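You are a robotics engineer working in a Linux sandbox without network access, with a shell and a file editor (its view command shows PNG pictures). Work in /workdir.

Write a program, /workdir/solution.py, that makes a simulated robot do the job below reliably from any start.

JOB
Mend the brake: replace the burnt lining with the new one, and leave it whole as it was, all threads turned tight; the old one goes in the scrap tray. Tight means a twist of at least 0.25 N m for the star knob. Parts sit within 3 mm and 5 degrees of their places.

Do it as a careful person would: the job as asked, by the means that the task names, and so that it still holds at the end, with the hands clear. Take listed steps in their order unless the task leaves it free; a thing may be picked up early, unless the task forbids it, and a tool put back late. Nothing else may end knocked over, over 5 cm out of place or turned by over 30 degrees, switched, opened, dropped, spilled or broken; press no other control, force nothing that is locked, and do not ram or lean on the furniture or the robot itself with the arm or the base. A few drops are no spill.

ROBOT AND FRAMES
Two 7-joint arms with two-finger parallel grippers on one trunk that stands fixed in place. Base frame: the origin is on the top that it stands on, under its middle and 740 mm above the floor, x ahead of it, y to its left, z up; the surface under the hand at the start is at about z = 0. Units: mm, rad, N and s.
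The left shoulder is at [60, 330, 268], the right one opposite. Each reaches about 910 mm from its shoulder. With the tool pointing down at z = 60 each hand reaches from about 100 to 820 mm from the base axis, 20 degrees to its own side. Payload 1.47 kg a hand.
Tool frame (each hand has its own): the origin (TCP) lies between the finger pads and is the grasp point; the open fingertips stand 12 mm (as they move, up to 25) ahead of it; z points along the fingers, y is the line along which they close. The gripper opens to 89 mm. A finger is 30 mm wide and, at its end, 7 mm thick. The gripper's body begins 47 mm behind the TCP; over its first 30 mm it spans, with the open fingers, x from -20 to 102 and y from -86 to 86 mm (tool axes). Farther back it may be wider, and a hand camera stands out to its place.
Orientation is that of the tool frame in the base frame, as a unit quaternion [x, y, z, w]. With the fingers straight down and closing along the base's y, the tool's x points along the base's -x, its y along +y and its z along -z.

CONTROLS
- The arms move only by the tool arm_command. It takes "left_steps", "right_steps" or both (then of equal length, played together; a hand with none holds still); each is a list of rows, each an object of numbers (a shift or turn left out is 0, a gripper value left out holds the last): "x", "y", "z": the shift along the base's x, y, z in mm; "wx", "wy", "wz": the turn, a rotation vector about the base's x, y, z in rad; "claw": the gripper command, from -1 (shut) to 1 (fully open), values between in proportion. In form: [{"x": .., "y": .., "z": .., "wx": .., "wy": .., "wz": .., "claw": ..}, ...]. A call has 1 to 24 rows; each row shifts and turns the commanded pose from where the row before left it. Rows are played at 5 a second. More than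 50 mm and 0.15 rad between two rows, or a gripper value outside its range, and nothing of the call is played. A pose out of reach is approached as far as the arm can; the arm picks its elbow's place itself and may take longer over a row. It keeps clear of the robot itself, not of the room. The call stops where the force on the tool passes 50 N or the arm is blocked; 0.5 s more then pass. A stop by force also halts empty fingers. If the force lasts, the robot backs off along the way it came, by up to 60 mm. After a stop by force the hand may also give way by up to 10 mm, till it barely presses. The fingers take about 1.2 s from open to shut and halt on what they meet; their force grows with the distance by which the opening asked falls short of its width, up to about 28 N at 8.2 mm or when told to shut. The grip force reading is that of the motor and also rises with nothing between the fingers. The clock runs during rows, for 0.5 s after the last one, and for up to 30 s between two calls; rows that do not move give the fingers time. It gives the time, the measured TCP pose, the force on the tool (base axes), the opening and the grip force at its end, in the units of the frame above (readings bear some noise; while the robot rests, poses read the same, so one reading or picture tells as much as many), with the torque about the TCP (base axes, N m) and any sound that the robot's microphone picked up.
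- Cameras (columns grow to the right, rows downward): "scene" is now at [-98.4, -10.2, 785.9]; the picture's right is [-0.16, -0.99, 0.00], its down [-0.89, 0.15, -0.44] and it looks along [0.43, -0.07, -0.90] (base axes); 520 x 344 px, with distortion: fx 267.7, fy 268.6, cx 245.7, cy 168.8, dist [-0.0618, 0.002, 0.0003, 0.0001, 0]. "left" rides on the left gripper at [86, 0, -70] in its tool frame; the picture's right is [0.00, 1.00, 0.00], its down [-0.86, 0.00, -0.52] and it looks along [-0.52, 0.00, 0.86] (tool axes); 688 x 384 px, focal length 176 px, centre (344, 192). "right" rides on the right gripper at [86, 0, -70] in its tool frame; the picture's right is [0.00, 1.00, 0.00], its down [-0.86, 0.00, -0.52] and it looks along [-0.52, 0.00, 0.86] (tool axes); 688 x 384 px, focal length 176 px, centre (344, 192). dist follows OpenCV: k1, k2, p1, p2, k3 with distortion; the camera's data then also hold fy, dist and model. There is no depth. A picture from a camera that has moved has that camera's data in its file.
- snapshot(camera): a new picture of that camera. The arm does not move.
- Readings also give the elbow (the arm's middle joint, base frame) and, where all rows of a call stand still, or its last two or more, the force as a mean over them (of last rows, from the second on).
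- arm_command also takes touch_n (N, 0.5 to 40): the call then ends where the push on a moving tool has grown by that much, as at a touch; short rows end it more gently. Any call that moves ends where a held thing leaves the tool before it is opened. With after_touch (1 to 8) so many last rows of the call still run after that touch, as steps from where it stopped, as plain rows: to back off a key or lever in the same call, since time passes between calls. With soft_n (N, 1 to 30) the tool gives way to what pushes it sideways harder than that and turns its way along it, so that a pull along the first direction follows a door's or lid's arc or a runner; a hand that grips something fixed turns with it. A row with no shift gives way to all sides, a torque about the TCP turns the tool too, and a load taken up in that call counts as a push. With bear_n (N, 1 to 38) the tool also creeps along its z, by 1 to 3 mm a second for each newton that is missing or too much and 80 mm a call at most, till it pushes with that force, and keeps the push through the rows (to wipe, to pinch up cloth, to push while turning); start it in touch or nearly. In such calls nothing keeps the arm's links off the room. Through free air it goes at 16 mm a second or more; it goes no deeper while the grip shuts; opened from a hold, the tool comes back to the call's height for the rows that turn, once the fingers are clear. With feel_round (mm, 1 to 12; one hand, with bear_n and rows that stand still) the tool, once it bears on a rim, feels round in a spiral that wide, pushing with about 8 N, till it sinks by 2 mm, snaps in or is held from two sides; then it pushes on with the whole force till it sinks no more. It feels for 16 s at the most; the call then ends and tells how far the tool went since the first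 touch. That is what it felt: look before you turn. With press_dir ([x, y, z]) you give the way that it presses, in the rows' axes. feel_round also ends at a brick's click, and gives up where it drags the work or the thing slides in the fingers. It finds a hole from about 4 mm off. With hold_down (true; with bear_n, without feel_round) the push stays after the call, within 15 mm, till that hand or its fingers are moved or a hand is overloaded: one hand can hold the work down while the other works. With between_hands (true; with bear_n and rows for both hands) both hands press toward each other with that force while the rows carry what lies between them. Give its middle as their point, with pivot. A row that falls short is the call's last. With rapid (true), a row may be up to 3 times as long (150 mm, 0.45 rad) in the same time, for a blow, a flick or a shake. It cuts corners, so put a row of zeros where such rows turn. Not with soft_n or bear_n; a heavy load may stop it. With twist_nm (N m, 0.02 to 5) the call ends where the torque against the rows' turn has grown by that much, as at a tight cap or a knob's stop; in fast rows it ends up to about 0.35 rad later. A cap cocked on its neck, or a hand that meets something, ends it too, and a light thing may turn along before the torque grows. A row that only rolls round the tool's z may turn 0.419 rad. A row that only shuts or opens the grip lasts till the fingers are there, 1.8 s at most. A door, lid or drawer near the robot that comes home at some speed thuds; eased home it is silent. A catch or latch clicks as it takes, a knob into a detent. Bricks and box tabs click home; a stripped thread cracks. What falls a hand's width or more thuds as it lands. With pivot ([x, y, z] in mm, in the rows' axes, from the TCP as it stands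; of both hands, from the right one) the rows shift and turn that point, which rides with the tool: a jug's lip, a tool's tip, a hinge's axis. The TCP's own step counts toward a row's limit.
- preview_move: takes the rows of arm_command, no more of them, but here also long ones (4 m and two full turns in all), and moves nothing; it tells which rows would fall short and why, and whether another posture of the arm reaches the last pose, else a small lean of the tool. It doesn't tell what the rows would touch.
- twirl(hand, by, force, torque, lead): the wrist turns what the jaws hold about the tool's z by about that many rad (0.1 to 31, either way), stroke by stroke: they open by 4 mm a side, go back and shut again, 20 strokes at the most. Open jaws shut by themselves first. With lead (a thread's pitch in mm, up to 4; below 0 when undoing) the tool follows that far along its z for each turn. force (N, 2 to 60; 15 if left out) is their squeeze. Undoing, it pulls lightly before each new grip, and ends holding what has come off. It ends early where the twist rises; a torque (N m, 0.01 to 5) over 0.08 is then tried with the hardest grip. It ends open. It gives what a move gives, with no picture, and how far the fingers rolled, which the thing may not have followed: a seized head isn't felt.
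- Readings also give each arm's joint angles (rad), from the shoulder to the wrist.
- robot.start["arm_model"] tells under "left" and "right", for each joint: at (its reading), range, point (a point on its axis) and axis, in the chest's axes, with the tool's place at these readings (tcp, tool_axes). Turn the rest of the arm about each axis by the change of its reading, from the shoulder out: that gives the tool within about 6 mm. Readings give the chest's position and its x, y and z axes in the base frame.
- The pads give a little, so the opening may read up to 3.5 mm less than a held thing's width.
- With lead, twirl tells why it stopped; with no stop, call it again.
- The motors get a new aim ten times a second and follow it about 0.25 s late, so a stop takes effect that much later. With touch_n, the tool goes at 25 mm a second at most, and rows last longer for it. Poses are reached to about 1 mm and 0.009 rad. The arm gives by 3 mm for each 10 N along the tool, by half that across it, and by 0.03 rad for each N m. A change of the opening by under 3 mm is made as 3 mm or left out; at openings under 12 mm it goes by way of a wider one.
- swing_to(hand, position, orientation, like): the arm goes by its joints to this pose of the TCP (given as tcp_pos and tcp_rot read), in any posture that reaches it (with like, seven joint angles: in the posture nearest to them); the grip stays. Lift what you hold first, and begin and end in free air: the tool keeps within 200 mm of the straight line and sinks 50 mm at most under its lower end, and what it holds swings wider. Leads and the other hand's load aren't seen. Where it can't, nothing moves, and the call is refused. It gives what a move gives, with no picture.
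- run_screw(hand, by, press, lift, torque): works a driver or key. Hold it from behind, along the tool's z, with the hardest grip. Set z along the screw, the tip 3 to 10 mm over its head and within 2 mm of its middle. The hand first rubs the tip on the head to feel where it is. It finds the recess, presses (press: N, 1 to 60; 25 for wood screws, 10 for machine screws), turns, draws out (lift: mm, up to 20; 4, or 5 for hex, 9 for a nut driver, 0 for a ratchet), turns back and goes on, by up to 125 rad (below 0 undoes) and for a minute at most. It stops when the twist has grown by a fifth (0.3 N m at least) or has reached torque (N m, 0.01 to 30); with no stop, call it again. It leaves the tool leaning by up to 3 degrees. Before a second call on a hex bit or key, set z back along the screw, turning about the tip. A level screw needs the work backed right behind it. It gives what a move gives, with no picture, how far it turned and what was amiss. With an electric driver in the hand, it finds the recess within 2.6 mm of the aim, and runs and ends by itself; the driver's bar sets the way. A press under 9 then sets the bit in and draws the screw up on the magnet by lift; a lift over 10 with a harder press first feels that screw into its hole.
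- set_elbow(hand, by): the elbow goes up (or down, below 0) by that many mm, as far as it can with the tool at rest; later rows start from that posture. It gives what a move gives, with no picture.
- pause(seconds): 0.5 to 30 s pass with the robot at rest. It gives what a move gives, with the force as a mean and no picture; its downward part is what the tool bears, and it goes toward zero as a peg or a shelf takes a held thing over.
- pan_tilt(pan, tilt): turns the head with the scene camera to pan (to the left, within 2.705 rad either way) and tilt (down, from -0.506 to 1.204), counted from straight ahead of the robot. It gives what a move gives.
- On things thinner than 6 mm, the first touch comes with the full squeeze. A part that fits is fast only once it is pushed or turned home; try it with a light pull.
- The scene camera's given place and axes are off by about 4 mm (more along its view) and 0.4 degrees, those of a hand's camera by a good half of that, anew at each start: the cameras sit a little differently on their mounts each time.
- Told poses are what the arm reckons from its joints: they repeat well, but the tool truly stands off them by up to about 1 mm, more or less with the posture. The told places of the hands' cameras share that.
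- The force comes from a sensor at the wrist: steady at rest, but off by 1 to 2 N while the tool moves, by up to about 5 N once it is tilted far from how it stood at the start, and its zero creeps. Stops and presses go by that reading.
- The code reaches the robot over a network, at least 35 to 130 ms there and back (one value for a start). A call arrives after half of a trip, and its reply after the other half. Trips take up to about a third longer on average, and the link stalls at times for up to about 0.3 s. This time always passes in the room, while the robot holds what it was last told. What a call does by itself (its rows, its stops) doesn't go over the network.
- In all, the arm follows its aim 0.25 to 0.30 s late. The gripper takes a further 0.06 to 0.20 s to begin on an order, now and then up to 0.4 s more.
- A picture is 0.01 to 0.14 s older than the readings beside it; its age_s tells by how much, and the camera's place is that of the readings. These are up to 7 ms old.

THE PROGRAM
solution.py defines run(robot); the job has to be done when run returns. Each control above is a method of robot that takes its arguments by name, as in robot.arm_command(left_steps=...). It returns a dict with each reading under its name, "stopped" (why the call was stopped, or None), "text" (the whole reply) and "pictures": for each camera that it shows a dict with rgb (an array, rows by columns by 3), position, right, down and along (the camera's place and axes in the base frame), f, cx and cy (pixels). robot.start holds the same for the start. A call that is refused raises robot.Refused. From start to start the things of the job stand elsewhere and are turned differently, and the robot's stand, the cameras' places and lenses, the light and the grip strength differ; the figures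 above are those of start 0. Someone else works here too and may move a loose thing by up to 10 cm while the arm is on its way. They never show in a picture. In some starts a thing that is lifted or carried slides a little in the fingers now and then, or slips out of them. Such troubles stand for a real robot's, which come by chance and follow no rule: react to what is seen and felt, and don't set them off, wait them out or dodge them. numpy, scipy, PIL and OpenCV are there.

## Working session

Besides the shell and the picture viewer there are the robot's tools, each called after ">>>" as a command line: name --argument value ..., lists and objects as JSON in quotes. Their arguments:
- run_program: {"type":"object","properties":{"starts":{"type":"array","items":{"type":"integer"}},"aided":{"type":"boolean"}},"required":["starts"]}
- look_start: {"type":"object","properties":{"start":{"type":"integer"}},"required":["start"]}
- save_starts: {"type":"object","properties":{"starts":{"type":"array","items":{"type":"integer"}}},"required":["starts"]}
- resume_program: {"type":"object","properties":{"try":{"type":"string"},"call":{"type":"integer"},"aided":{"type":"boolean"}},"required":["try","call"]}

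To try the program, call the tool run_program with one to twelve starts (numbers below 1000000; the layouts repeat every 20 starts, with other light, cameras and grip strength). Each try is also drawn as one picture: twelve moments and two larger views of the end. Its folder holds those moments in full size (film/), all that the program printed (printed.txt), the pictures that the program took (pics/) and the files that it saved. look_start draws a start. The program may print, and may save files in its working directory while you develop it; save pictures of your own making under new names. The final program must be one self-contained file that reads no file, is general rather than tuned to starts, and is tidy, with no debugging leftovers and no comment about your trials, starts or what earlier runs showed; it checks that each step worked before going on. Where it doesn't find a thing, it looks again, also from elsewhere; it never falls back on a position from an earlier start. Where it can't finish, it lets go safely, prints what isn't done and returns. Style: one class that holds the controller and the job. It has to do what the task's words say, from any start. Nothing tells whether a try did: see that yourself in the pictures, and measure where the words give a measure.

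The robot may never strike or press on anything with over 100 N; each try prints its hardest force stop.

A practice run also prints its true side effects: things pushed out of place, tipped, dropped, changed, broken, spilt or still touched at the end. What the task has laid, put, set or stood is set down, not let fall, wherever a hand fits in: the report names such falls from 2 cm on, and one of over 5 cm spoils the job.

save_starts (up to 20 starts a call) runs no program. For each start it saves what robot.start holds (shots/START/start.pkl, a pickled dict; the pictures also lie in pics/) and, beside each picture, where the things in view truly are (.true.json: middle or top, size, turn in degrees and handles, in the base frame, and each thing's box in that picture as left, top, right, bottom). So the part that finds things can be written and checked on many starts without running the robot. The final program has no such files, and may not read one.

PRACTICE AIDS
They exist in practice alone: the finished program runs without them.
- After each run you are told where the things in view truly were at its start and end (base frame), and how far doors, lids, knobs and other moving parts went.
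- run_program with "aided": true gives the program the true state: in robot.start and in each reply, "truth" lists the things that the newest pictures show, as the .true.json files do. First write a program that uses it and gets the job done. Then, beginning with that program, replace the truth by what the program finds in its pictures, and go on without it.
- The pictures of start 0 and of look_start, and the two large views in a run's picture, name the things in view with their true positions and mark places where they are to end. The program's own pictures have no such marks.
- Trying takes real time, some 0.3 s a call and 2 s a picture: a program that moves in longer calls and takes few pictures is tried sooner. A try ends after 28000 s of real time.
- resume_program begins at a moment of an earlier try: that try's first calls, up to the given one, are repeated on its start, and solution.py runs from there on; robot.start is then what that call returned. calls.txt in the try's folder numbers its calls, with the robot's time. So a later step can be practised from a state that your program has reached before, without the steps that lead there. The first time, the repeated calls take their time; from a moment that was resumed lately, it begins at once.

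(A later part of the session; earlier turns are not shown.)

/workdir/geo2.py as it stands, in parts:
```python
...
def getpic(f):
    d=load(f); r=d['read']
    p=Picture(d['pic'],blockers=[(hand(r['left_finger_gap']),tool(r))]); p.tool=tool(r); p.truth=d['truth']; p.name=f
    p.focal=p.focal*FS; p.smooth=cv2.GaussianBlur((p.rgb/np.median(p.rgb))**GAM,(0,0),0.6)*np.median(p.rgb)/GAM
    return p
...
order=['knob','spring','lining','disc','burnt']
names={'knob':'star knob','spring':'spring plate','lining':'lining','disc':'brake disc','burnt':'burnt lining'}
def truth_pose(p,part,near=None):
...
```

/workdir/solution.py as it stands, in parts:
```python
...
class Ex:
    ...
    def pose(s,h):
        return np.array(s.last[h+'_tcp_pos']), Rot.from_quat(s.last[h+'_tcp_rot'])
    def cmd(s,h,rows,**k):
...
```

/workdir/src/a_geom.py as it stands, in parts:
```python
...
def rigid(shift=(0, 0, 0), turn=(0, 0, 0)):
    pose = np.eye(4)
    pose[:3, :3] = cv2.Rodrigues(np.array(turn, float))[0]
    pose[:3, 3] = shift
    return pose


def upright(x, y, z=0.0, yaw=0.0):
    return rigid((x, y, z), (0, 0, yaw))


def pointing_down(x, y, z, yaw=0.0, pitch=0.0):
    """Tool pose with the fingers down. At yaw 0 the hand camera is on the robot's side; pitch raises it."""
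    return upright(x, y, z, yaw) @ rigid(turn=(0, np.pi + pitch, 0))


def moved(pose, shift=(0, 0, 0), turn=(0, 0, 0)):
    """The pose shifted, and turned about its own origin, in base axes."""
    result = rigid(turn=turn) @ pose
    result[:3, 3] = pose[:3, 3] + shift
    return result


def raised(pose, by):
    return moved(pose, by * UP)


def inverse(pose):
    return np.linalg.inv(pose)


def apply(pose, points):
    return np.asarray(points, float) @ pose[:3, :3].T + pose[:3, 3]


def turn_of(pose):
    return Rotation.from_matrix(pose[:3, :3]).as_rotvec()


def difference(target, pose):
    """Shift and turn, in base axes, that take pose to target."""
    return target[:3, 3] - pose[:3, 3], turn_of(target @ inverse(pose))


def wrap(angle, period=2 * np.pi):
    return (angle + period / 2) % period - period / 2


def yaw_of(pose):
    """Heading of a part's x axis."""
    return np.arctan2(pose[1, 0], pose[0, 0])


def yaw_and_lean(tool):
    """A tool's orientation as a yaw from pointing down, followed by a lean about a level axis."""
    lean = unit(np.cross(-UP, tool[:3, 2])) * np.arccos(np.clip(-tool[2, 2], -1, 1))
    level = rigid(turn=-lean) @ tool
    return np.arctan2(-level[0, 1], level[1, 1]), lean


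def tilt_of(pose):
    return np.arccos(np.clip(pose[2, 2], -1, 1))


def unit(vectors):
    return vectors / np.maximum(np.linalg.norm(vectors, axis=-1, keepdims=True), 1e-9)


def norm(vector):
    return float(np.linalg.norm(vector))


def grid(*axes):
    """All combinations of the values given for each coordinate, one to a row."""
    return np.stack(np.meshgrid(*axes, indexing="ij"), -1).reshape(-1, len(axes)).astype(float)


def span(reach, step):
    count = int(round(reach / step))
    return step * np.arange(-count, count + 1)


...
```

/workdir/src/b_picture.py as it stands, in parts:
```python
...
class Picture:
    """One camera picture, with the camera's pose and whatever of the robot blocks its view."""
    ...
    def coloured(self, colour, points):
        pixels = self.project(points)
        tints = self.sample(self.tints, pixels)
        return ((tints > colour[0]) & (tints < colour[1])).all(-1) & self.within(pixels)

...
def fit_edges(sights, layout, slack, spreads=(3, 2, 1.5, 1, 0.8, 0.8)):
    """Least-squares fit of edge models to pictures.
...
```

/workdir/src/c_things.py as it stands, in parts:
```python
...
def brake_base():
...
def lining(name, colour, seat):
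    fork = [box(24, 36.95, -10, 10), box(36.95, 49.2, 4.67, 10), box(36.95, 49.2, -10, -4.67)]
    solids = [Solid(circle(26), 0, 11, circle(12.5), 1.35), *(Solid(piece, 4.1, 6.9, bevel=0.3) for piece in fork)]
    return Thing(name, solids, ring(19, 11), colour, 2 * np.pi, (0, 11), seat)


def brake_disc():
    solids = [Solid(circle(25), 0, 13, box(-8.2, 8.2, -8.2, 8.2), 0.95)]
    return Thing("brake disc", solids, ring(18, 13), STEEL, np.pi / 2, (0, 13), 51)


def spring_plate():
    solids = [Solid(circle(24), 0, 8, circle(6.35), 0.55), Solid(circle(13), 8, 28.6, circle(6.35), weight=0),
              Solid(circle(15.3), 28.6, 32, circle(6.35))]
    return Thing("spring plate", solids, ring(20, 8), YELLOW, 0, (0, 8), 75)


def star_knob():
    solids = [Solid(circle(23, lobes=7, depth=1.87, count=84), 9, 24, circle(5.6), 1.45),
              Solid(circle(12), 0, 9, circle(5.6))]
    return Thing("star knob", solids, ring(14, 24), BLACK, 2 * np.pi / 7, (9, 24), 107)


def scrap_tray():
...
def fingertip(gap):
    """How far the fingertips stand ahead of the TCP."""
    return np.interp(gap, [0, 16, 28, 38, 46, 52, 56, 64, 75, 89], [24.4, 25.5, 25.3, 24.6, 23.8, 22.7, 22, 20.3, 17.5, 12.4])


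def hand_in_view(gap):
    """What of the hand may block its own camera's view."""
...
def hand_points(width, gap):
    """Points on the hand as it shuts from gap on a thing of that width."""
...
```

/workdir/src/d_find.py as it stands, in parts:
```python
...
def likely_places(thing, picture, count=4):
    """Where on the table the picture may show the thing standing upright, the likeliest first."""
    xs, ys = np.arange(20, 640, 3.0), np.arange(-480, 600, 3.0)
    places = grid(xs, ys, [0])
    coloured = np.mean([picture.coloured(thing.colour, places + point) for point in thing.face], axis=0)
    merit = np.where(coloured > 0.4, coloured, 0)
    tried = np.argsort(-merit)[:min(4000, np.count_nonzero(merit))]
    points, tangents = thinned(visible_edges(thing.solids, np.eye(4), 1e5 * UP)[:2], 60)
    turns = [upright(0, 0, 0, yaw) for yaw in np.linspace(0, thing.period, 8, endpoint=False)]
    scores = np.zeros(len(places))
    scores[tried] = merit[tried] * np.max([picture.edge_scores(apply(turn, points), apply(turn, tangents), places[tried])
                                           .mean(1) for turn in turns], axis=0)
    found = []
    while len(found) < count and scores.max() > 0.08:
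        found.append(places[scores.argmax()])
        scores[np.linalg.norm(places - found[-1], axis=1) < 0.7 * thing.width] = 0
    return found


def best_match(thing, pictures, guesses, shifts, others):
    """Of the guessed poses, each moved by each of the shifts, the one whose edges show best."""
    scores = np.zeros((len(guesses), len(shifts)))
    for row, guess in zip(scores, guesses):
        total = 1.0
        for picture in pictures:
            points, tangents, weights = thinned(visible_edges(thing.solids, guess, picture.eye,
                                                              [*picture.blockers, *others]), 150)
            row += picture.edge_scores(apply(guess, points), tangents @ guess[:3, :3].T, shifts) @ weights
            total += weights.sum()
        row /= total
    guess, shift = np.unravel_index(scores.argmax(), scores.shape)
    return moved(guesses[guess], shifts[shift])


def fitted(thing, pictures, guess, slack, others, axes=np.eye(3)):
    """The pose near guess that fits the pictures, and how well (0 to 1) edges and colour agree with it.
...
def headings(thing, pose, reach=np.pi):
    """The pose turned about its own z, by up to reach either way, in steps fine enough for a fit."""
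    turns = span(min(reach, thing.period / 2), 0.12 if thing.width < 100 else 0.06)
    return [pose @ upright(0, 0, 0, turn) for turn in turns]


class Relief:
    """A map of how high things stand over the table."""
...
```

```bash
cd /workdir; cat > src/f_job.py <<'EOF'


# ---------------------------------------------------------------- the controller and the job

SHOULDER = np.array([60.0, 330.0])
TRAVEL_HEIGHT = 178.0
OPENING = 14.0
STROKE = 2 * np.pi * 5 / 7
TIGHTEN = 0.45
LOOKOUTS = [pointing_down(x, y, 270, yaw, 0.54)
            for x, y, yaw in ((330, 60, 0), (370, -130, 0), (380, 260, 0.6), (300, -60, 1.6), (400, 130, 4.4))]


class Mishap(Exception):
    """A step did not work; it may be tried again."""


class Hopeless(Exception):
    """The job cannot be finished."""


def bearing(tool):
    return np.arctan2(tool[1, 3] - SHOULDER[1], tool[0, 3] - SHOULDER[0])


def wrist_angle(tool):
    """About what the left arm's last joint reads with the tool at this pose."""
    return wrap(yaw_and_lean(tool)[0] - bearing(tool) - np.pi)


def strain(tool):
    """How awkward a pose is for the left arm: the wrist near its stop, or the arm folded up tight."""
    twist, radius = abs(wrist_angle(tool)), norm(tool[:2, 3] - 250 * tool[:2, 2] - SHOULDER)
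    return 0.05 * twist ** 2 + 15 * max(0, twist - 2.55) + max(0, 240 - radius) / 20


def line(start, end, step, turn_step, swing=None):
    """Tool poses on the way from start to end; swing is the change of yaw, where not the shortest."""
    (yaw, lean), (end_yaw, end_lean) = yaw_and_lean(start), yaw_and_lean(end)
    swing = wrap(end_yaw - yaw) if swing is None else swing
    shift = end[:3, 3] - start[:3, 3]
    count = int(np.ceil(max(norm(shift) / step, (abs(swing) + norm(end_lean - lean)) / turn_step, 1e-6)))
    return [moved(pointing_down(*start[:3, 3], yaw + share * swing), share * shift, lean + share * (end_lean - lean))
            for share in np.arange(1, count + 1) / count]


def rows_for(start, poses):
    steps = [np.concatenate(difference(pose, before)) for before, pose in zip([start, *poses], poses)]
    return [dict(zip(("x", "y", "z", "wx", "wy", "wz"), step.tolist())) for step in steps]


class BrakeMender:
    """Takes the brake apart with the left hand, swaps the burnt lining and builds it up again."""

    def __init__(self, robot):
        self.robot, self.reading = robot, robot.start
        self.aim = self.tool
        self.mount = np.eye(4)
        self.clutter = np.zeros(Relief.SHAPE, np.float32)
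        self.held = self.grip = None
        self.brake, self.tray = brake_base(), scrap_tray()
        self.knob, self.spring, self.disc = star_knob(), spring_plate(), brake_disc()
        self.upper, self.burnt = lining("upper lining", ORANGE, 64), lining("burnt lining", BLACK, 40)
        self.new = lining("new lining", ORANGE, 40)
        self.stack = [self.burnt, self.disc, self.upper, self.spring, self.knob]
        self.things = [self.brake, self.tray, self.new, *self.stack]

    # ------------------------------------------------------------ moving

    def pose_of(self, hand):
        return rigid(self.reading[hand + "_tcp_pos"], Rotation.from_quat(self.reading[hand + "_tcp_rot"]).as_rotvec())

    @property
    def tool(self):
        return self.pose_of("left")

    @property
    def gap(self):
        return self.reading["left_finger_gap"]

    def play(self, poses, gap=None, **options):
        """Take the tool through the poses, one to a row. Returns why it stopped early, if it did."""
        for first in range(0, len(poses), 24):
            part = poses[first:first + 24]
            rows = rows_for(self.aim, part)
            if gap is not None:
                rows[0]["claw"] = float(2 * gap / FULL_GAP - 1)
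            self.reading = self.robot.arm_command(left_steps=rows, **options)
            stopped, before = self.reading["stopped"], self.aim
            shift, turn = difference(self.tool, part[-1])
            if stopped and "row's line" in stopped:
                way = unit(part[-1][:3, 3] - before[:3, 3])
                self.aim = moved(part[-1], way * (way @ shift), turn)
            elif stopped or "bear_n" in options:
                self.aim = self.tool
            elif norm(shift) > 4 or norm(turn) > 0.06:
                self.aim, stopped = self.tool, "the arm fell short"
            else:
                self.aim = moved(part[-1], 0.2 * shift, 0.2 * turn)
            self.watch_grip(stopped)
            if stopped:
                return stopped
        return None

    def watch_grip(self, stopped):
        part = self.held
        if part:
            part.pose = self.tool @ self.grip
            if self.gap < part.width - 7 or "left the tool" in (stopped or ""):
                self.held = None
                raise Mishap(f"the {part.name} slipped out of the fingers")

    def move(self, target, gap=None, step=40.0, **options):
        return self.play(line(self.aim, target, step, 0.14), gap, **options)

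    def route(self, target, step=40.0, turn_step=0.14):
        """Up to where the hand clears all things, across, and down to target, within the wrist's range."""
        up, over = (raised(pose, max(0, TRAVEL_HEIGHT - pose[2, 3])) for pose in (self.aim, target))
        swing = wrist_angle(over) - self.reading["left_joint angles"][6] + bearing(over) - bearing(up)
        swing += wrap(yaw_and_lean(over)[0] - yaw_and_lean(up)[0] - swing)
        return (line(self.aim, up, step, turn_step) + [up] + line(up, over, step, turn_step, swing)
                + [over] + line(over, target, step, turn_step))

    def travel(self, target, gap=None):
        poses = self.route(target)
        stopped = self.play(poses, gap)
        if stopped:
            raise Mishap(f"the hand was held up on its way: {stopped}")

    def reaches(self, target):
        reply = self.robot.preview_move(left_steps=rows_for(self.aim, self.route(target, 400, 1.0)))
        return "fall short" not in reply["text"]

    def feel_down(self, by, step=4.0, force=5.0):
        """Lower the tool until it meets something. Returns whether it did."""
        return bool(self.move(raised(self.aim, -by), step=step, touch_n=force))

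    def open_jaws(self, gap):
        self.held = None
        self.play([self.aim], min(gap, FULL_GAP))

    def choose(self, options, part):
        """Of the tool poses, each with its cost, the best that has room for the hand and is in reach."""
        relief, points = Relief(self.clutter, self.bodies(part)), hand_points(part.width, part.width + OPENING)
        rooms = [relief.room(apply(tool, points)) for _, tool in options]
        rated = [(cost + strain(tool) + 4 / room, tool) for (cost, tool), room in zip(options, rooms) if room]
        for _, tool in sorted(rated, key=lambda option: option[0])[:80]:
            if self.reaches(tool):
                return tool
        raise Mishap(f"there is no room for the hand at the {part.name}")

    # ------------------------------------------------------------ seeing

    def look(self):
        data = self.robot.snapshot(camera="left")["pictures"]["left"]
        return Picture(data, self.mount, [(hand_in_view(self.gap), self.tool)])

    def bodies(self, but=None):
        return [(thing.solids, thing.pose) for thing in self.things if thing is not but and thing.pose is not None]

    def seat_of(self, part, above=0.0):
        return self.brake.pose @ upright(0, 0, part.seat + above)

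    def views_of(self, place, wrist_angles):
        """Pictures of a place on the table from above, one for each angle of the wrist."""
        out = place[:2] - SHOULDER
        spot = SHOULDER + unit(out) * np.clip(norm(out), 270, 640)
        pictures = []
        for angle in wrist_angles:
            view = pointing_down(*spot, TRAVEL_HEIGHT, np.arctan2(out[1], out[0]) + np.pi + angle)
            if self.reaches(view):
                self.travel(view, FULL_GAP)
                pictures.append(self.look())
        return pictures

    def confirm(self, thing, pictures, guess, reach=6.0, turn=np.pi):
        """Take on the pose near guess at which the pictures show the thing, if there is one."""
        if not pictures:
            return False
        others, shifts = self.bodies(thing), span(reach, 1.5)
        guess = best_match(thing, pictures, headings(thing, guess, turn), grid(shifts, shifts, [0]), others)
        pose, quality = fitted(thing, pictures, guess, (3, 3, 1, 0.005, 0.005, 0.1), others)
        self.note("confirm", thing, pictures, pose, quality)
        if quality > 0.5:
            thing.pose = pose
        return quality > 0.5

    def calibrate(self, brake, place):
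        """Fit the brake's pose and the camera's seat on the hand to views from all round."""
        pictures = self.views_of(place, (-2.4, -1.2, 0, 1.2, 2.4))
        if len(pictures) < 3:
            return False
        shifts = span(15, 1.5)
        guess = best_match(brake, pictures, headings(brake, upright(*place)), grid(shifts, shifts, [0]), [])
        parts = [(brake.solids, np.eye(4))] + [(part.solids, upright(0, 0, part.seat)) for part in self.stack]
        sights = [(picture, solids, [(other, guess @ at) for other, at in parts if other is not solids], seat)
                  for picture in pictures for solids, seat in parts[:-1]]

        def poses(values):
            return rigid(values[:3], values[3:6]), moved(guess, values[6:9], values[9] * UP)

        def layout(values):
            mount, base = poses(values)
            return [(picture.told @ mount, base @ seat) for picture, _, _, seat in sights]

        values, quality = fit_edges([sight[:3] for sight in sights], layout,
                                    (3, 3, 3, 0.006, 0.006, 0.006, 3, 3, 0.3, 0.05), (4, 3, 2, 1.5, 1, 0.8, 0.8))
        self.note("calibrate", brake, pictures, poses(values)[1], quality)
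        if quality > 0.5:
            self.mount, brake.pose = poses(values)
            for part in self.stack:
                part.pose = self.seat_of(part)
        return quality > 0.5

    def inspect(self, thing, place):
        return self.confirm(thing, self.views_of(place, (-0.9, 0.9)), upright(*place), reach=12)

    def search(self, thing, inspect):
        """Look the table over for a thing from one lookout after another."""
        thing.pose = None
        taken = [other.pose[:2, 3] for other in self.things if other.pose is not None and other.band]
        for lookout in LOOKOUTS:
            self.travel(lookout, FULL_GAP)
            picture = self.look()
            self.note("search", thing, [picture], None, 0)
            for place in likely_places(thing, picture):
                if all(norm(place[:2] - other) > 20 for other in taken):
                    if inspect(thing, place):
                        return
                    taken.append(place[:2])
        raise Hopeless(f"the {thing.name} is nowhere to be seen")

    def map_clutter(self):
        """Mark as tall all that is neither bare table nor a known thing."""
        places, bare = Relief.places(), False
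        for lookout in LOOKOUTS[:3]:
            self.travel(lookout)
            picture = self.look()
            self.note("clutter", self.brake, [picture], None, 0)
            bare = bare | picture.coloured(WOOD, places)
        for thing in self.things:
            bare |= np.linalg.norm(places - thing.pose[:3, 3], axis=1) < thing.width / 2 + 25
        bare |= np.linalg.norm(places[:, :2] - SHOULDER, axis=1) < 150
        other = cv2.morphologyEx((~bare).reshape(Relief.SHAPE).astype(np.uint8), cv2.MORPH_OPEN, np.ones((9, 9)))
        self.clutter = 270 * other.astype(np.float32)

    def gauge(self, part, picture):
        """Measure how the held part sits in the fingers."""
        axes, others = self.tool[:3, :3], self.bodies(part)
        guesses = [moved(guess, turn=tilt * axes[:, 1]) for guess in headings(part, part.pose, 0.25)
                   for tilt in span(0.3, 0.1)]
        guess = best_match(part, [picture], guesses, grid(span(7, 1), [0], span(7, 1)) @ axes.T, others)
        pose, quality = fitted(part, [picture], guess, (3, 0.7, 3, 0.01, 0.1, 0.1), others, axes)
        self.note("gauge", part, [picture], pose, quality)
        if quality > 0.45:
            part.pose, self.grip = pose, inverse(self.tool) @ pose

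    # ------------------------------------------------------------ taking and setting down

    def grips(self, part, goal=None):
        """Tool poses that take the part across its rim, each with its cost."""
        options, low = [], part.band[0] + 1.8
        for pitch in (0, 0.35, -0.35, 0.52, -0.52, 0.65, 0.8):
            beyond = min(15 * np.cos(pitch), 3.3 / max(np.tan(abs(pitch)), 0.01))
            side = np.sign(pitch) or 1
            corner = rigid((15 * side, 0, -fingertip(part.width)))
            for twist in np.radians(np.arange(0, 360, 7.5)):
                if part.forked and abs(np.sin(twist)) > 0.52:
                    continue
                grip = upright(0, 0, 0, twist) @ pointing_down(beyond * side, 0, low, 0, pitch) @ corner
                cost = (pitch != 0) * (2 + 3 * abs(pitch))
                if part.period > 1:
                    cost += 0.4 * abs(np.sin(2 * twist))
                if part.forked and goal is not None:
                    cost += 0.4 * (np.cos(twist) > 0) + (pitch == 0) * min(strain(goal @ grip), 2)
                options.append((cost, part.pose @ grip))
        return options

    def reach_for(self, part, options):
        """Bring the open fingers round the part, looking once more on the way."""
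        for _ in range(5):
            expected, tool = part.pose, self.choose(options(), part)
            self.travel(raised(tool, 50), part.width + OPENING)
            if not self.confirm(part, [self.look()], expected, turn=0.3):
                self.search(part, self.inspect)
            elif norm(part.pose[:3, 3] - expected[:3, 3]) < 4:
                shift, turn = difference(part.pose, expected)
                tool = moved(tool, shift * [1, 1, 0], turn * UP * part.forked)
                self.move(raised(tool, 50))
                if self.feel_down(50) and self.tool[2, 3] > tool[2, 3] + 2:
                    raise Mishap(f"the fingers met something on the way to the {part.name}")
                return
        raise Mishap(f"the {part.name} does not stay in one place")

    def shut_on(self, part):
        self.play([self.aim], 0.0)
        if not -4 < self.gap - part.width < 2:
            self.open_jaws(part.width + OPENING)
            raise Mishap(f"the fingers missed the {part.name}")
        self.held, self.grip = part, inverse(self.tool) @ part.pose

    def lift(self, part):
        if self.move(raised(self.aim, TRAVEL_HEIGHT - self.aim[2, 3]), step=5, touch_n=15):
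            raise Mishap(f"the {part.name} sticks")

    def take(self, part, goal=None):
        self.reach_for(part, lambda: self.grips(part, goal))
        self.shut_on(part)
        self.lift(part)

    def hold_at(self, pose):
        """The tool pose that puts the held part at pose."""
        return pose @ inverse(self.grip)

    def set_down(self, part, pose):
        """Lower the held part from above until it stands at pose, and let go."""
        self.gauge(part, self.look())
        self.move(self.hold_at(raised(pose, 40)))
        self.feel_down(34) or self.feel_down(10, step=1.5, force=3)
        if part.pose[2, 3] > pose[2, 3] + 5:
            raise Mishap(f"something lies where the {part.name} was to go")
        self.open_jaws(part.width + OPENING)
        self.move(raised(self.aim, 50))

    def park(self, part):
        """Set the held part down on a free spot near the brake."""
        free = (Relief(self.clutter, self.bodies(part)).widened[0] == 0).astype(np.uint8)
        places, room = Relief.places(), Relief.CELL * cv2.distanceTransform(free, cv2.DIST_L2, 5).ravel()
        reach = np.linalg.norm(places[:, :2] - SHOULDER, axis=1)
        cost = np.linalg.norm(places - self.brake.pose[:3, 3], axis=1) + 8 * np.maximum(0, 72 - room)
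        cost += 8 * np.maximum(0, np.abs(reach - 410) - 140) + 4 * np.maximum(0, 200 - places[:, 0])
        place, heading = places[cost.argmin()], yaw_of(part.pose)
        tool = self.choose([(0.2 * abs(turn), self.hold_at(upright(*place, heading + turn)))
                            for turn in span(np.pi, np.pi / 8)], part)
        self.travel(raised(tool, TRAVEL_HEIGHT - tool[2, 3]))
        self.set_down(part, tool @ self.grip)

    def scrap(self, part):
        """Set the held part down in the middle of the tray."""
        centred = upright(0, 0, 4) @ upright(-11.5, 0)
        tool = self.choose([(0, self.hold_at(self.tray.pose @ upright(0, 0, 0, turn) @ centred))
                            for turn in span(np.pi, np.pi / 8)], part)
        self.travel(raised(tool, TRAVEL_HEIGHT - tool[2, 3]))
        self.confirm(self.tray, [self.look()], self.tray.pose)
        self.set_down(part, tool @ self.grip)

    # ------------------------------------------------------------ building up

    def align(self, part, goal, tries=4):
        """Bring the held part to goal, given in the brake's frame, by the sight of both."""
        for _ in range(tries):
            picture = self.look()
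            self.gauge(part, picture)
            base, quality = fitted(self.brake, [picture], self.brake.pose, (0.5, 0.5, 0.15, 1e-4, 1e-4, 0.002),
                                   self.bodies(self.brake))
            self.note("base", self.brake, [picture], base, quality)
            target = base @ goal
            if part.period < 1:
                target = target @ upright(0, 0, 0, yaw_of(part.pose) - yaw_of(target))
            shift, turn = difference(target, part.pose)
            if norm(shift[:2]) < 0.55 and abs(shift[2]) < 1.5 and norm(turn[:2]) < 0.015 and abs(turn[2]) < 0.01:
                return
            self.move(target @ inverse(part.pose) @ self.aim)

    def over_stud(self, part, turns):
        """Carry the held part to just above the stud. Returns its heading on the brake."""
        height = STUD_TOP + 7
        tool = self.choose([(0, self.hold_at(self.brake.pose @ upright(0, 0, height, turn))) for turn in turns], part)
        heading = yaw_of(inverse(self.brake.pose) @ tool @ self.grip)
        self.travel(raised(tool, 10))
        self.align(part, upright(0, 0, height, heading), 2 if part.seat < 70 else 4)
        return heading

    def thread_on(self, part):
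        """Slide the held part down the stud to its seat, and let go."""
        heading = self.over_stud(part, np.arange(0, 6.28, part.period or 0.5))
        entry = POST_TOP + 3 if part.seat < 70 else STUD_TOP + 4
        self.feel_down(part.pose[2, 3] - entry)
        for _ in range(5):
            if part.seat < 70:
                self.align(part, upright(0, 0, entry, heading))
            left = min(part.pose[2, 3] - part.seat + 2, self.tool[2, 3] - (STUD_TOP - 44))
            self.feel_down(left, step=2, force=4)
            self.note("down", part, [], part.pose, 0)
            if part.pose[2, 3] < part.seat + 2 or self.tool[2, 3] < STUD_TOP - 42:
                self.open_jaws(part.width + OPENING)
                self.move(raised(self.aim, 50))
                return
            self.move(raised(self.aim, entry - part.pose[2, 3]), step=4)
        raise Mishap(f"the {part.name} does not go down to its seat")

    # ------------------------------------------------------------ the knob

    def knob_grip(self, wrist):
        """The tool pose that takes the knob with the wrist at that angle."""
        height = self.knob.pose[2, 3] + self.knob.band[0] + fingertip(self.knob.width)
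        return pointing_down(*self.brake.pose[:2, 3], height, bearing(self.brake.pose) + np.pi + wrist)

    def roll(self, angle, step, lead=0.0, **options):
        """Turn the tool about the upright, rising by lead for each whole turn."""
        count = int(np.ceil(abs(angle) / step))
        turns = angle * np.arange(1, count + 1) / count
        return self.play([moved(self.aim, turn * lead / (2 * np.pi) * UP, turn * UP) for turn in turns], **options)

    def pulls_off(self):
        """Whether the held knob follows a light pull; if not, the hand is back where it was."""
        before = self.aim
        if not self.move(raised(before, 6), step=1, touch_n=5):
            return True
        self.move(before)
        return False

    def unscrew(self):
        knob = self.knob
        self.reach_for(knob, lambda: [(0, self.knob_grip(-STROKE / 2))])
        for _ in range(16):
            self.shut_on(knob)
            self.roll(STROKE, 0.38, PITCH)
            if self.pulls_off():
                return self.lift(knob)
            self.open_jaws(knob.width + OPENING)
            self.roll(-STROKE, 0.4)
        raise Hopeless("the star knob does not come off")

    def screw_on(self):
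        knob = self.knob
        start = yaw_of(self.knob_grip(STROKE / 2) @ self.grip) - yaw_of(self.brake.pose)
        self.over_stud(knob, [start])
        self.feel_down(14, step=1, force=4)
        for _ in range(16):
            self.note("stroke", knob, [], knob.pose, 0)
            stopped = self.roll(-STROKE, 0.19, bear_n=4, twist_nm=TIGHTEN)
            self.note("stroke end", knob, [], knob.pose, 0)
            self.open_jaws(knob.width + OPENING)
            if stopped:
                return
            self.roll(STROKE, 0.4)
            self.shut_on(knob)

    # ------------------------------------------------------------ the job

    def note(self, *things):
        pass

    def clear_right_hand(self):
        start = self.pose_of("right")
        rows = rows_for(start, line(start, pointing_down(260, -540, 380), 40, 0.14))
        self.reading = self.robot.arm_command(right_steps=rows)

    def mend(self):
        self.clear_right_hand()
        self.search(self.brake, self.calibrate)
        self.search(self.tray, self.inspect)
        self.search(self.new, self.inspect)
        self.map_clutter()
        self.unscrew()
        self.park(self.knob)
        for part in self.spring, self.upper, self.disc:
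            self.take(part)
            self.park(part)
        self.take(self.burnt)
        self.scrap(self.burnt)
        for part in self.new, self.disc, self.upper, self.spring:
            self.take(part, self.seat_of(part))
            if tilt_of(self.grip) < 2.9:
                self.park(part)
                self.take(part, self.seat_of(part))
            self.thread_on(part)
            self.confirm(part, [self.look()], self.seat_of(part), turn=0.2)
        self.take(self.knob)
        self.screw_on()
        self.travel(LOOKOUTS[0])


def run(robot):
    BrakeMender(robot).mend()
EOF
cat > dev.py <<'EOF'


# ================================================================ development only
import pickle, traceback, time
np.set_printoptions(suppress=True, precision=2, linewidth=200)
TRUE = {"upper lining": "lining", "new lining": "lining"}

def true_pose(truth, thing, near):
    c = [t for t in truth or [] if t['name'] == TRUE.get(thing.name, thing.name) and 'centre' in t]
    if not c: return None
    t = min(c, key=lambda t: norm(np.array(t['centre']) - near))
    a = np.radians(t['yaw'] + 90)
    xy = np.array(t['centre'][:2]) - 11.5 * thing.forked * np.array([np.cos(a), np.sin(a)])
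    return upright(*xy, np.mean(t['foot_top_z']) - t['size'][2] / 2, a), t['tilt']

class Dev(BrakeMender):
    count = 0
    truth = None
    SAVE = True
    def look(self):
        reply = self.robot.snapshot(camera="left")
        self.truth = reply.get('truth')
        p = Picture(reply["pictures"]["left"], self.mount, [(hand_in_view(self.gap), self.tool)])
        Dev.count += 1
        p.index = Dev.count
        if self.SAVE:
            pickle.dump(dict(pic=reply["pictures"]["left"], truth=self.truth, mount=self.mount, gap=self.gap, tool=self.tool,
                             held=self.held and self.held.name, poses={t.name: t.pose for t in self.things}), open(f'p{Dev.count:03d}.pkl', 'wb'))
        return p
    def log(self, *a):
        print(f"{self.reading['clock']:6.1f}", *a)
    def note(self, what, thing, pictures, pose, quality):
        text = f"  {what} {thing.name} {[p.index for p in pictures]} q={quality:.2f}"
        if pose is not None:
            text += f" at {pose[:3, 3]} yaw {np.degrees(yaw_of(pose)):.1f} tilt {np.degrees(tilt_of(pose)):.1f}"
            t = true_pose(self.truth if pictures else self.reading.get('truth'), thing, pose[:3, 3])
            if t: text += f" | err {np.round(pose[:3, 3] - t[0][:3, 3], 1)} {np.degrees(wrap(yaw_of(pose) - yaw_of(t[0]), thing.period or 1e-9)):.1f} tilt {t[1]}"
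        if not pictures and pose is not None:
            text += f" F {self.reading['left_wrist_force']} T {self.reading['left_wrist_torque']}"
        self.log(text)
    def play(self, poses, gap=None, **options):
        stopped = super().play(poses, gap, **options)
        if stopped: self.log('    stop:', stopped[:90], self.tool[:3, 3], 'F', self.reading['left_wrist_force'], 'T', self.reading['left_wrist_torque'])
        if 'sound' in self.reading['text']: self.log('    SOUND', [l for l in self.reading['text'].split('\n') if 'sound' in l])
        return stopped
    def choose(self, options, part):
        tool = super().choose(options, part)
        yaw, lean = yaw_and_lean(tool)
        self.log(f"  choose {part.name} {tool[:3, 3]} yaw {np.degrees(yaw):.0f} lean {np.degrees(norm(lean)):.0f} wrist {wrist_angle(tool):.2f} elbow {self.reading['left_elbow']}")
        return tool

def traced(name):
    def method(self, *a, **k):
        self.log(name.upper(), *[x.name for x in a if isinstance(x, Thing)])
        return getattr(BrakeMender, name)(self, *a, **k)
    return method
for name in ('search', 'take', 'park', 'scrap', 'thread_on', 'unscrew', 'screw_on', 'find', 'tighten', 'recover'):
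    if hasattr(BrakeMender, name): setattr(Dev, name, traced(name))

def run(robot):
    d = Dev(robot); t0 = time.process_time()
    try:
        d.mend()
    except Exception:
        print(traceback.format_exc())
    cv2.imwrite('clutter.png', (Relief(d.clutter, d.bodies()).widened[0] * 2).clip(0, 255).astype(np.uint8)[::-1, ::-1])
    print('mount', d.mount[:3, 3], np.degrees(turn_of(d.mount)), 'pictures', Dev.count, 'cpu', round(time.process_time() - t0))
EOF
cat > build.sh <<'EOF'
#!/bin/bash
cd /workdir; cat src/[a-z]_*.py > solution.py
for f in "$@"; do cat $f >> solution.py; done
python3 -c "import ast;ast.parse(open('solution.py').read())" && wc -l solution.py
EOF
chmod +x build.sh
python3 - <<'EOF'
s=open('/workdir/src/d_find.py').read()
s=s.replace("tried = np.argsort(-merit)[:min(4000, np.count_nonzero(merit))]","tried = np.flatnonzero(merit)")
s=s.replace("merit = np.where(coloured > 0.4, coloured, 0)","merit = np.where(coloured > 0.4, np.minimum(coloured, 0.8), 0)")
s=s.replace("for yaw in np.linspace(0, thing.period, 8, endpoint=False)]","for yaw in np.linspace(0, thing.period, 12 if thing.width > 100 else 1, endpoint=False)]")
open('/workdir/src/d_find.py','w').write(s)
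EOF
./build.sh dev.py
```

```text
1122 solution.py
```

>>> run_program --starts '[1]' --aided true

```text
start 1: the program ran to its end; ended at 396 s after 222 calls; force stops 0; side effects: none; picture: runs/014_start1/film.png
truly, at the start (base frame, mm): lining middle [279.0, 207.0, 6.0], turned 61.0 degrees; brake disc middle [310.0, 50.0, 58.0], turned -90.0 degrees; lining middle [322.0, 50.0, 69.0], turned -90.0 degrees; spring plate middle [310.0, 50.0, 91.0], turned -90.0 degrees; star knob middle [310.0, 50.0, 119.0], turned -90.0 degrees; burnt lining middle [322.0, 50.0, 46.0], turned -90.0 degrees; scrap top [454.0, -218.0, 4.0], turned -73.0 degrees; scrap tray middle [454.0, -218.0, 13.0], turned -73.0 degrees; brake leaflet middle [642.0, 112.0, 133.0], turned -104.0 degrees
truly, at the end (base frame, mm): lining middle [322.0, 49.0, 46.0], turned -89.0 degrees; brake disc middle [208.0, -51.0, 7.0], turned -92.0 degrees; lining middle [206.0, 45.0, 6.0], turned -112.0 degrees; spring plate middle [442.0, 49.0, 16.0], turned -112.0 degrees; star knob middle [311.0, -79.0, 12.0], turned 144.0 degrees; burnt lining middle [454.0, -219.0, 10.0], turned -163.0 degrees; scrap top [454.0, -218.0, 4.0], turned -73.0 degrees; scrap tray middle [454.0, -218.0, 13.0], turned -73.0 degrees
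50.7   80.15] yaw 1.0 tilt 2.5 | err [-1.8  0.9 -1.9] -0.0 tilt 1
 372.0   base brake [39] q=0.62 at [309.88  50.3    0.05] yaw 0.2 tilt 0.0
 373.3   gauge new lining [40] q=0.72 at [310.44  49.36  78.59] yaw 2.2 tilt 2.9 | err [-1.1  0.6 -0.9] 1.2 tilt 1
 373.3   base brake [40] q=0.60 at [310.02  50.28   0.04] yaw 0.2 tilt 0.0
 374.6   gauge new lining [41] q=0.70 at [309.89  50.57  79.68] yaw -0.4 tilt 0.3 | err [-0.6  0.2 -1.3] 1.6 tilt 2
 374.6   base brake [41] q=0.59 at [309.86  50.13   0.05] yaw 0.2 tilt 0.0
 375.9   gauge new lining [42] q=0.70 at [310.27  50.23  78.5 ] yaw 0.2 tilt 0.3 | err [-0.2  0.  -1.5] 1.2 tilt 2
 375.9   base brake [42] q=0.60 at [309.98  50.06   0.04] yaw 0.2 tilt 0.0
 380.2   down new lining [] q=0.00 at [310.48  50.48  46.9 ] yaw 0.7 tilt 0.2 | err [-0.   0.3 -1.6] 1.7 tilt 2 F [0.1, -0.3, -1.0] T [0.05, 0.0, -0.01]
 382.5   confirm new lining [43] q=0.74 at [310.33  49.06  39.95] yaw 1.1 tilt 0.0 | err [-0.2  0.3 -0. ] 0.1 tilt 0
 382.5 TAKE brake disc
 382.5   choose brake disc [208.93 -51.43  24.74] yaw 87 lean 0 wrist -0.42 elbow [93.2, 356.2, 563.1]
 386.7   confirm brake disc [44] q=0.82 at [208.59 -52.13  -0.28] yaw 0.2 tilt 0.1 | err [-0.4 -0.1 -0.3] 3.2 tilt 0
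Traceback (most recent call last):
  File "solution.py", line 1118, in run
    d.mend()
    ~~~~~~^^
  File "solution.py", line 1043, in mend
    self.take(part, self.seat_of(part))
    ~~~~~~~~~^^^^^^^^^^^^^^^^^^^^^^^^^^
  File "solution.py", line 1110, in method
    return getattr(BrakeMender, name)(self, *a, **k)
           ~~~~~~~~~~~~~~~~~~~~~~~~~~^^^^^^^^^^^^^^^
  File "solution.py", line 888, in take
    self.lift(part)
    ~~~~~~~~~^^^^^^
  File "solution.py", line 882, in lift
    if self.move(raised(self.aim, TRAVEL_HEIGHT - self.aim[2, 3]), step=5, touch_n=15):
       ~~~~~~~~~^^^^^^^^^^^^^^^^^^^^^^^^^^^^^^^^^^^^^^^^^^^^^^^^^^^^^^^^^^^^^^^^^^^^^^
  File "solution.py", line 693, in move
    return self.play(line(self.aim, target, step, 0.14), gap, **options)
           ~~~~~~~~~^^^^^^^^^^^^^^^^^^^^^^^^^^^^^^^^^^^^^^^^^^^^^^^^^^^^
  File "solution.py", line 1097, in play
    stopped = super().play(poses, gap, **options)
  File "solution.py", line 679, in play
    self.watch_grip(stopped)
    ~~~~~~~~~~~~~~~^^^^^^^^^
  File "solution.py", line 690, in watch_grip
    raise Mishap(f"the {part.name} slipped out of the fingers")
<run_path>.Mishap: the brake disc slipped out of the fingers

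mount [-1.98 -1.05  2.29] [0.01 0.03 0.06] pictures 44 cpu 20
```

```bash
cd /workdir; cut -c1-190 runs/014_start1/printed.txt | head -150
```

```text
   3.9 SEARCH brake
   6.1   search brake [1] q=0.00
  22.6   calibrate brake [2, 3, 4, 5, 6] q=0.76 at [309.72  49.9    0.03] yaw 0.2 tilt 0.0
  22.6 SEARCH scrap tray
  39.7   search scrap tray [7] q=0.00
  48.6   confirm scrap tray [8, 9] q=0.74 at [ 453.29 -218.34   -0.1 ] yaw 17.2 tilt 0.1 | err [-0.7 -0.3 -0.1] 0.2 tilt 0
  48.6 SEARCH new lining
  56.7   search new lining [10] q=0.00
  66.4   confirm new lining [11, 12] q=0.86 at [289.23 201.35  -0.16] yaw 150.7 tilt 0.0 | err [ 0.2 -0.1 -0.2] -0.3 tilt 0
  75.5   clutter brake [13] q=0.00
  78.1   clutter brake [14] q=0.00
  81.7   clutter brake [15] q=0.00
  81.7 UNSCREW
  81.7   choose star knob [309.72  49.9  139.83] yaw 3 lean 0 wrist -2.24 elbow [69.9, 351.0, 564.9]
  85.6   confirm star knob [16] q=0.86 at [309.99  50.25 106.45] yaw 0.4 tilt 0.0 | err [-0.   0.2 -0.5] 0.4 tilt 0
  96.2     stop: stopped in row 4 (left hand): the force on the tool changed by as much as was asked; the c [310.1  49.  141.6] F [-0.5, -0.3, -0.3] T [-0.01, 0.02, 0.02]
 107.6     stop: stopped in row 2 (left hand): the force on the tool changed by as much as was asked; the c [310.2  48.8 142.5] F [-0.1, -0.4, -0.4] T [-0.06, 0.0, 0.03]
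 119.0     stop: stopped in row 3 (left hand): the force on the tool changed by as much as was asked; the c [310.2  48.9 144.1] F [-0.2, -0.3, -0.5] T [-0.02, 0.02, 0.03]
 130.3     stop: stopped in row 3 (left hand): the force on the tool changed by as much as was asked; the c [310.1  49.2 144.7] F [-0.2, -0.1, -0.5] T [-0.02, 0.01, 0.02]
 141.8     stop: stopped in row 4 (left hand): the force on the tool changed by as much as was asked; the c [310.2  49.2 145.8] F [-0.9, 0.1, -0.5] T [0.0, -0.08, 0.02]
 152.8     stop: stopped in row 3 (left hand): the force on the tool changed by as much as was asked; the c [310.4  48.9 147.2] F [0.0, -0.2, -0.3] T [0.01, 0.08, 0.03]
 164.3     stop: stopped in row 4 (left hand): the force on the tool changed by as much as was asked; the c [310.2  49.4 148.5] F [0.0, 0.2, -0.3] T [-0.01, 0.02, 0.02]
 178.0 PARK star knob
 178.0   choose star knob [308.99 -82.06  34.75] yaw -123 lean 1 wrist 2.03 elbow [10.1, 309.8, 561.0]
 180.4   gauge star knob [17] q=0.47 at [307.23 -84.59 139.97] yaw -132.8 tilt 2.8 | err [-1.8 -3.6 -3.5] 1.2 tilt 0
 186.8     stop: stopped in row 7 (left hand): the force on the tool changed by as much as was asked; the c [310.9 -80.7  34.4] F [-0.5, 0.1, 0.2] T [-0.03, -0.06, -0.01]
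 189.1 TAKE spring plate
 189.1   choose spring plate [309.72  49.9  100.26] yaw 135 lean 0 wrist 0.06 elbow [171.0, 245.9, 531.0]
 194.1   confirm spring plate [18] q=0.84 at [310.16  49.85  75.47] yaw 0.4 tilt 0.0 | err [ 0.2 -0.2  0.5] 0.0 tilt 0
 204.2 PARK spring plate
 204.2   choose spring plate [441.58  49.91  25.03] yaw 113 lean 0 wrist -0.54 elbow [17.9, 323.0, 563.1]
 206.5   gauge spring plate [19] q=0.64 at [440.87  50.74 153.11] yaw -22.0 tilt 0.2 | err [-0.1  0.7  0.1] 0.0 tilt 0
 212.7     stop: stopped in row 7 (left hand): the force on the tool changed by as much as was asked; the c [442.7  49.7  25.8] F [0.1, 0.1, 0.2] T [0.0, 0.0, 0.0]
 214.9 TAKE upper lining
 214.9   choose upper lining [309.72  49.9   88.53] yaw -180 lean 0 wrist 0.85 elbow [171.0, 277.1, 539.1]
 218.7   confirm upper lining [20] q=0.77 at [309.86  50.2   64.04] yaw 0.1 tilt 0.0 | err [0.4 0.2 0. ] 0.1 tilt 0
 229.2 PARK upper lining
 229.2   choose upper lining [194.13  49.94  25.06] yaw 157 lean 0 wrist 0.73 elbow [15.1, 320.0, 561.9]
 231.4   gauge upper lining [21] q=0.73 at [193.65  50.22 152.58] yaw -22.9 tilt 1.1 | err [-0.7 -0.1 -0.9] -0.9 tilt 0
 237.5     stop: stopped in row 7 (left hand): the force on the tool changed by as much as was asked; the c [194.9  49.5  24.9] F [-0.2, -0.1, 0.3] T [-0.03, 0.03, 0.0]
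 239.8 TAKE brake disc
 239.8   choose brake disc [309.72  49.9   75.89] yaw -180 lean 0 wrist 0.85 elbow [3.1, 326.9, 559.9]
 242.6   confirm brake disc [22] q=0.89 at [309.95  50.11  51.04] yaw -2.7 tilt 0.0 | err [-0.   0.1  0. ] -2.7 tilt 0
 253.7 PARK brake disc
 253.7   choose brake disc [208.04 -52.11  26.16] yaw -180 lean 0 wrist 1.21 elbow [12.8, 319.0, 562.1]
 256.0   gauge brake disc [23] q=0.89 at [207.61 -51.8  151.18] yaw -0.2 tilt 0.2 | err [-0.4  0.2  0.2] -0.2 tilt 0
 261.9     stop: stopped in row 6 (left hand): the force on the tool changed by as much as was asked; the c [209.1 -52.   25.9] F [-0.3, 1.7, 3.2] T [0.16, -0.05, 0.01]
 264.0 TAKE burnt lining
 264.0   choose burnt lining [305.73  49.36  68.98] yaw -172 lean 30 wrist 0.99 elbow [102.0, 270.8, 556.9]
 267.2   confirm burnt lining [24] q=0.61 at [310.3   49.91  39.77] yaw 0.4 tilt 0.0 | err [ 0.8 -0.1 -0.2] 0.4 tilt 0
 278.5 SCRAP burnt lining
 278.5   choose burnt lining [ 448.38 -203.46   33.45] yaw 115 lean 30 wrist -0.20 elbow [-69.1, 322.0, 535.9]
 282.9   confirm scrap tray [25] q=0.89 at [ 453.88 -218.25    0.13] yaw 17.0 tilt 0.1 | err [-0.1 -0.3  0.1] 0.0 tilt 0
 282.9   gauge burnt lining [26] q=0.84 at [ 450.76 -206.59  147.85] yaw -73.2 tilt 0.3 | err [-0.1  0.4 -0.2] 0.8 tilt 0
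 289.5     stop: stopped in row 7 (left hand): the force on the tool changed by as much as was asked; the c [ 449.7 -205.1   33.9] F [-0.2, -0.1, 0.3] T [0.06, -0.09, 0.02]
 291.9 TAKE new lining
 291.9   choose new lining [289.24 201.34  24.34] yaw 151 lean 0 wrist 0.00 elbow [260.9, 229.0, 462.9]
 296.7   confirm new lining [27] q=0.19 at [283.39 207.66  -0.18] yaw 137.9 tilt 0.0 | err [-45.1  -2.9  -0.2] -8.1 tilt 0
 296.7 SEARCH new lining
 303.9   search new lining [28] q=0.00
 313.1   confirm new lining [29, 30] q=0.00 at [ 632. -468.    0.] yaw 41.3 tilt 0.0 | err [ 436.7 -517.3    0. ] 63.3 tilt 0
 322.5   confirm new lining [31, 32] q=0.24 at [468.55 352.95  -0.  ] yaw 84.1 tilt 0.0 | err [ 95.9 132.2  -0. ] -62.9 tilt 0
 332.4   search new lining [33] q=0.00
 342.4   confirm new lining [34, 35] q=0.80 at [372.65 221.21  -0.49] yaw 147.3 tilt 0.0 | err [ 0.   0.5 -0.5] 0.3 tilt 0
 342.4   choose new lining [372.66 221.21  24.01] yaw -55 lean 0 wrist 2.51 elbow [25.8, 433.0, 544.9]
 348.1   confirm new lining [36] q=0.70 at [372.95 221.18  -0.59] yaw 147.6 tilt 0.0 | err [ 0.3  0.4 -0.6] 0.6 tilt 0
 361.8 THREAD_ON new lining
 361.8   choose new lining [308.17  49.83 149.22] yaw 158 lean 0 wrist 0.46 elbow [17.9, 409.8, 551.9]
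 367.1   gauge new lining [37] q=0.73 at [308.78  50.33 134.37] yaw 1.5 tilt 1.7 | err [-0.7  0.3 -1.1] 1.5 tilt 0
 367.1   base brake [37] q=0.67 at [309.68  49.98   0.04] yaw 0.2 tilt 0.0
 368.4   gauge new lining [38] q=0.77 at [309.52  50.25 123.7 ] yaw -0.1 tilt 0.7 | err [-1.   1.  -2.3] 0.9 tilt 1
 368.4   base brake [38] q=0.69 at [309.76  50.     0.04] yaw 0.2 tilt 0.0
 372.0   gauge new lining [39] q=0.59 at [308.72  50.7   80.15] yaw 1.0 tilt 2.5 | err [-1.8  0.9 -1.9] -0.0 tilt 1
 372.0   base brake [39] q=0.62 at [309.88  50.3    0.05] yaw 0.2 tilt 0.0
 373.3   gauge new lining [40] q=0.72 at [310.44  49.36  78.59] yaw 2.2 tilt 2.9 | err [-1.1  0.6 -0.9] 1.2 tilt 1
 373.3   base brake [40] q=0.60 at [310.02  50.28   0.04] yaw 0.2 tilt 0.0
 374.6   gauge new lining [41] q=0.70 at [309.89  50.57  79.68] yaw -0.4 tilt 0.3 | err [-0.6  0.2 -1.3] 1.6 tilt 2
 374.6   base brake [41] q=0.59 at [309.86  50.13   0.05] yaw 0.2 tilt 0.0
 375.9   gauge new lining [42] q=0.70 at [310.27  50.23  78.5 ] yaw 0.2 tilt 0.3 | err [-0.2  0.  -1.5] 1.2 tilt 2
 375.9   base brake [42] q=0.60 at [309.98  50.06   0.04] yaw 0.2 tilt 0.0
 380.2   down new lining [] q=0.00 at [310.48  50.48  46.9 ] yaw 0.7 tilt 0.2 | err [-0.   0.3 -1.6] 1.7 tilt 2 F [0.1, -0.3, -1.0] T [0.05, 0.0, -0.01]
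 382.5   confirm new lining [43] q=0.74 at [310.33  49.06  39.95] yaw 1.1 tilt 0.0 | err [-0.2  0.3 -0. ] 0.1 tilt 0
 382.5 TAKE brake disc
 382.5   choose brake disc [208.93 -51.43  24.74] yaw 87 lean 0 wrist -0.42 elbow [93.2, 356.2, 563.1]
 386.7   confirm brake disc [44] q=0.82 at [208.59 -52.13  -0.28] yaw 0.2 tilt 0.1 | err [-0.4 -0.1 -0.3] 3.2 tilt 0
Traceback (most recent call last):
  File "solution.py", line 1118, in run
    d.mend()
    ~~~~~~^^
  File "solution.py", line 1043, in mend
    self.take(part, self.seat_of(part))
    ~~~~~~~~~^^^^^^^^^^^^^^^^^^^^^^^^^^
  File "solution.py", line 1110, in method
    return getattr(BrakeMender, name)(self, *a, **k)
           ~~~~~~~~~~~~~~~~~~~~~~~~~~^^^^^^^^^^^^^^^
  File "solution.py", line 888, in take
    self.lift(part)
    ~~~~~~~~~^^^^^^
  File "solution.py", line 882, in lift
    if self.move(raised(self.aim, TRAVEL_HEIGHT - self.aim[2, 3]), step=5, touch_n=15):
       ~~~~~~~~~^^^^^^^^^^^^^^^^^^^^^^^^^^^^^^^^^^^^^^^^^^^^^^^^^^^^^^^^^^^^^^^^^^^^^^
  File "solution.py", line 693, in move
    return self.play(line(self.aim, target, step, 0.14), gap, **options)
           ~~~~~~~~~^^^^^^^^^^^^^^^^^^^^^^^^^^^^^^^^^^^^^^^^^^^^^^^^^^^^
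  File "solution.py", line 1097, in play
    stopped = super().play(poses, gap, **options)
  File "solution.py", line 679, in play
    self.watch_grip(stopped)
    ~~~~~~~~~~~~~~~^^^^^^^^^
  File "solution.py", line 690, in watch_grip
    raise Mishap(f"the {part.name} slipped out of the fingers")
<run_path>.Mishap: the brake disc slipped out of the fingers

mount [-1.98 -1.05  2.29] [0.01 0.03 0.06] pictures 44 cpu 20
```

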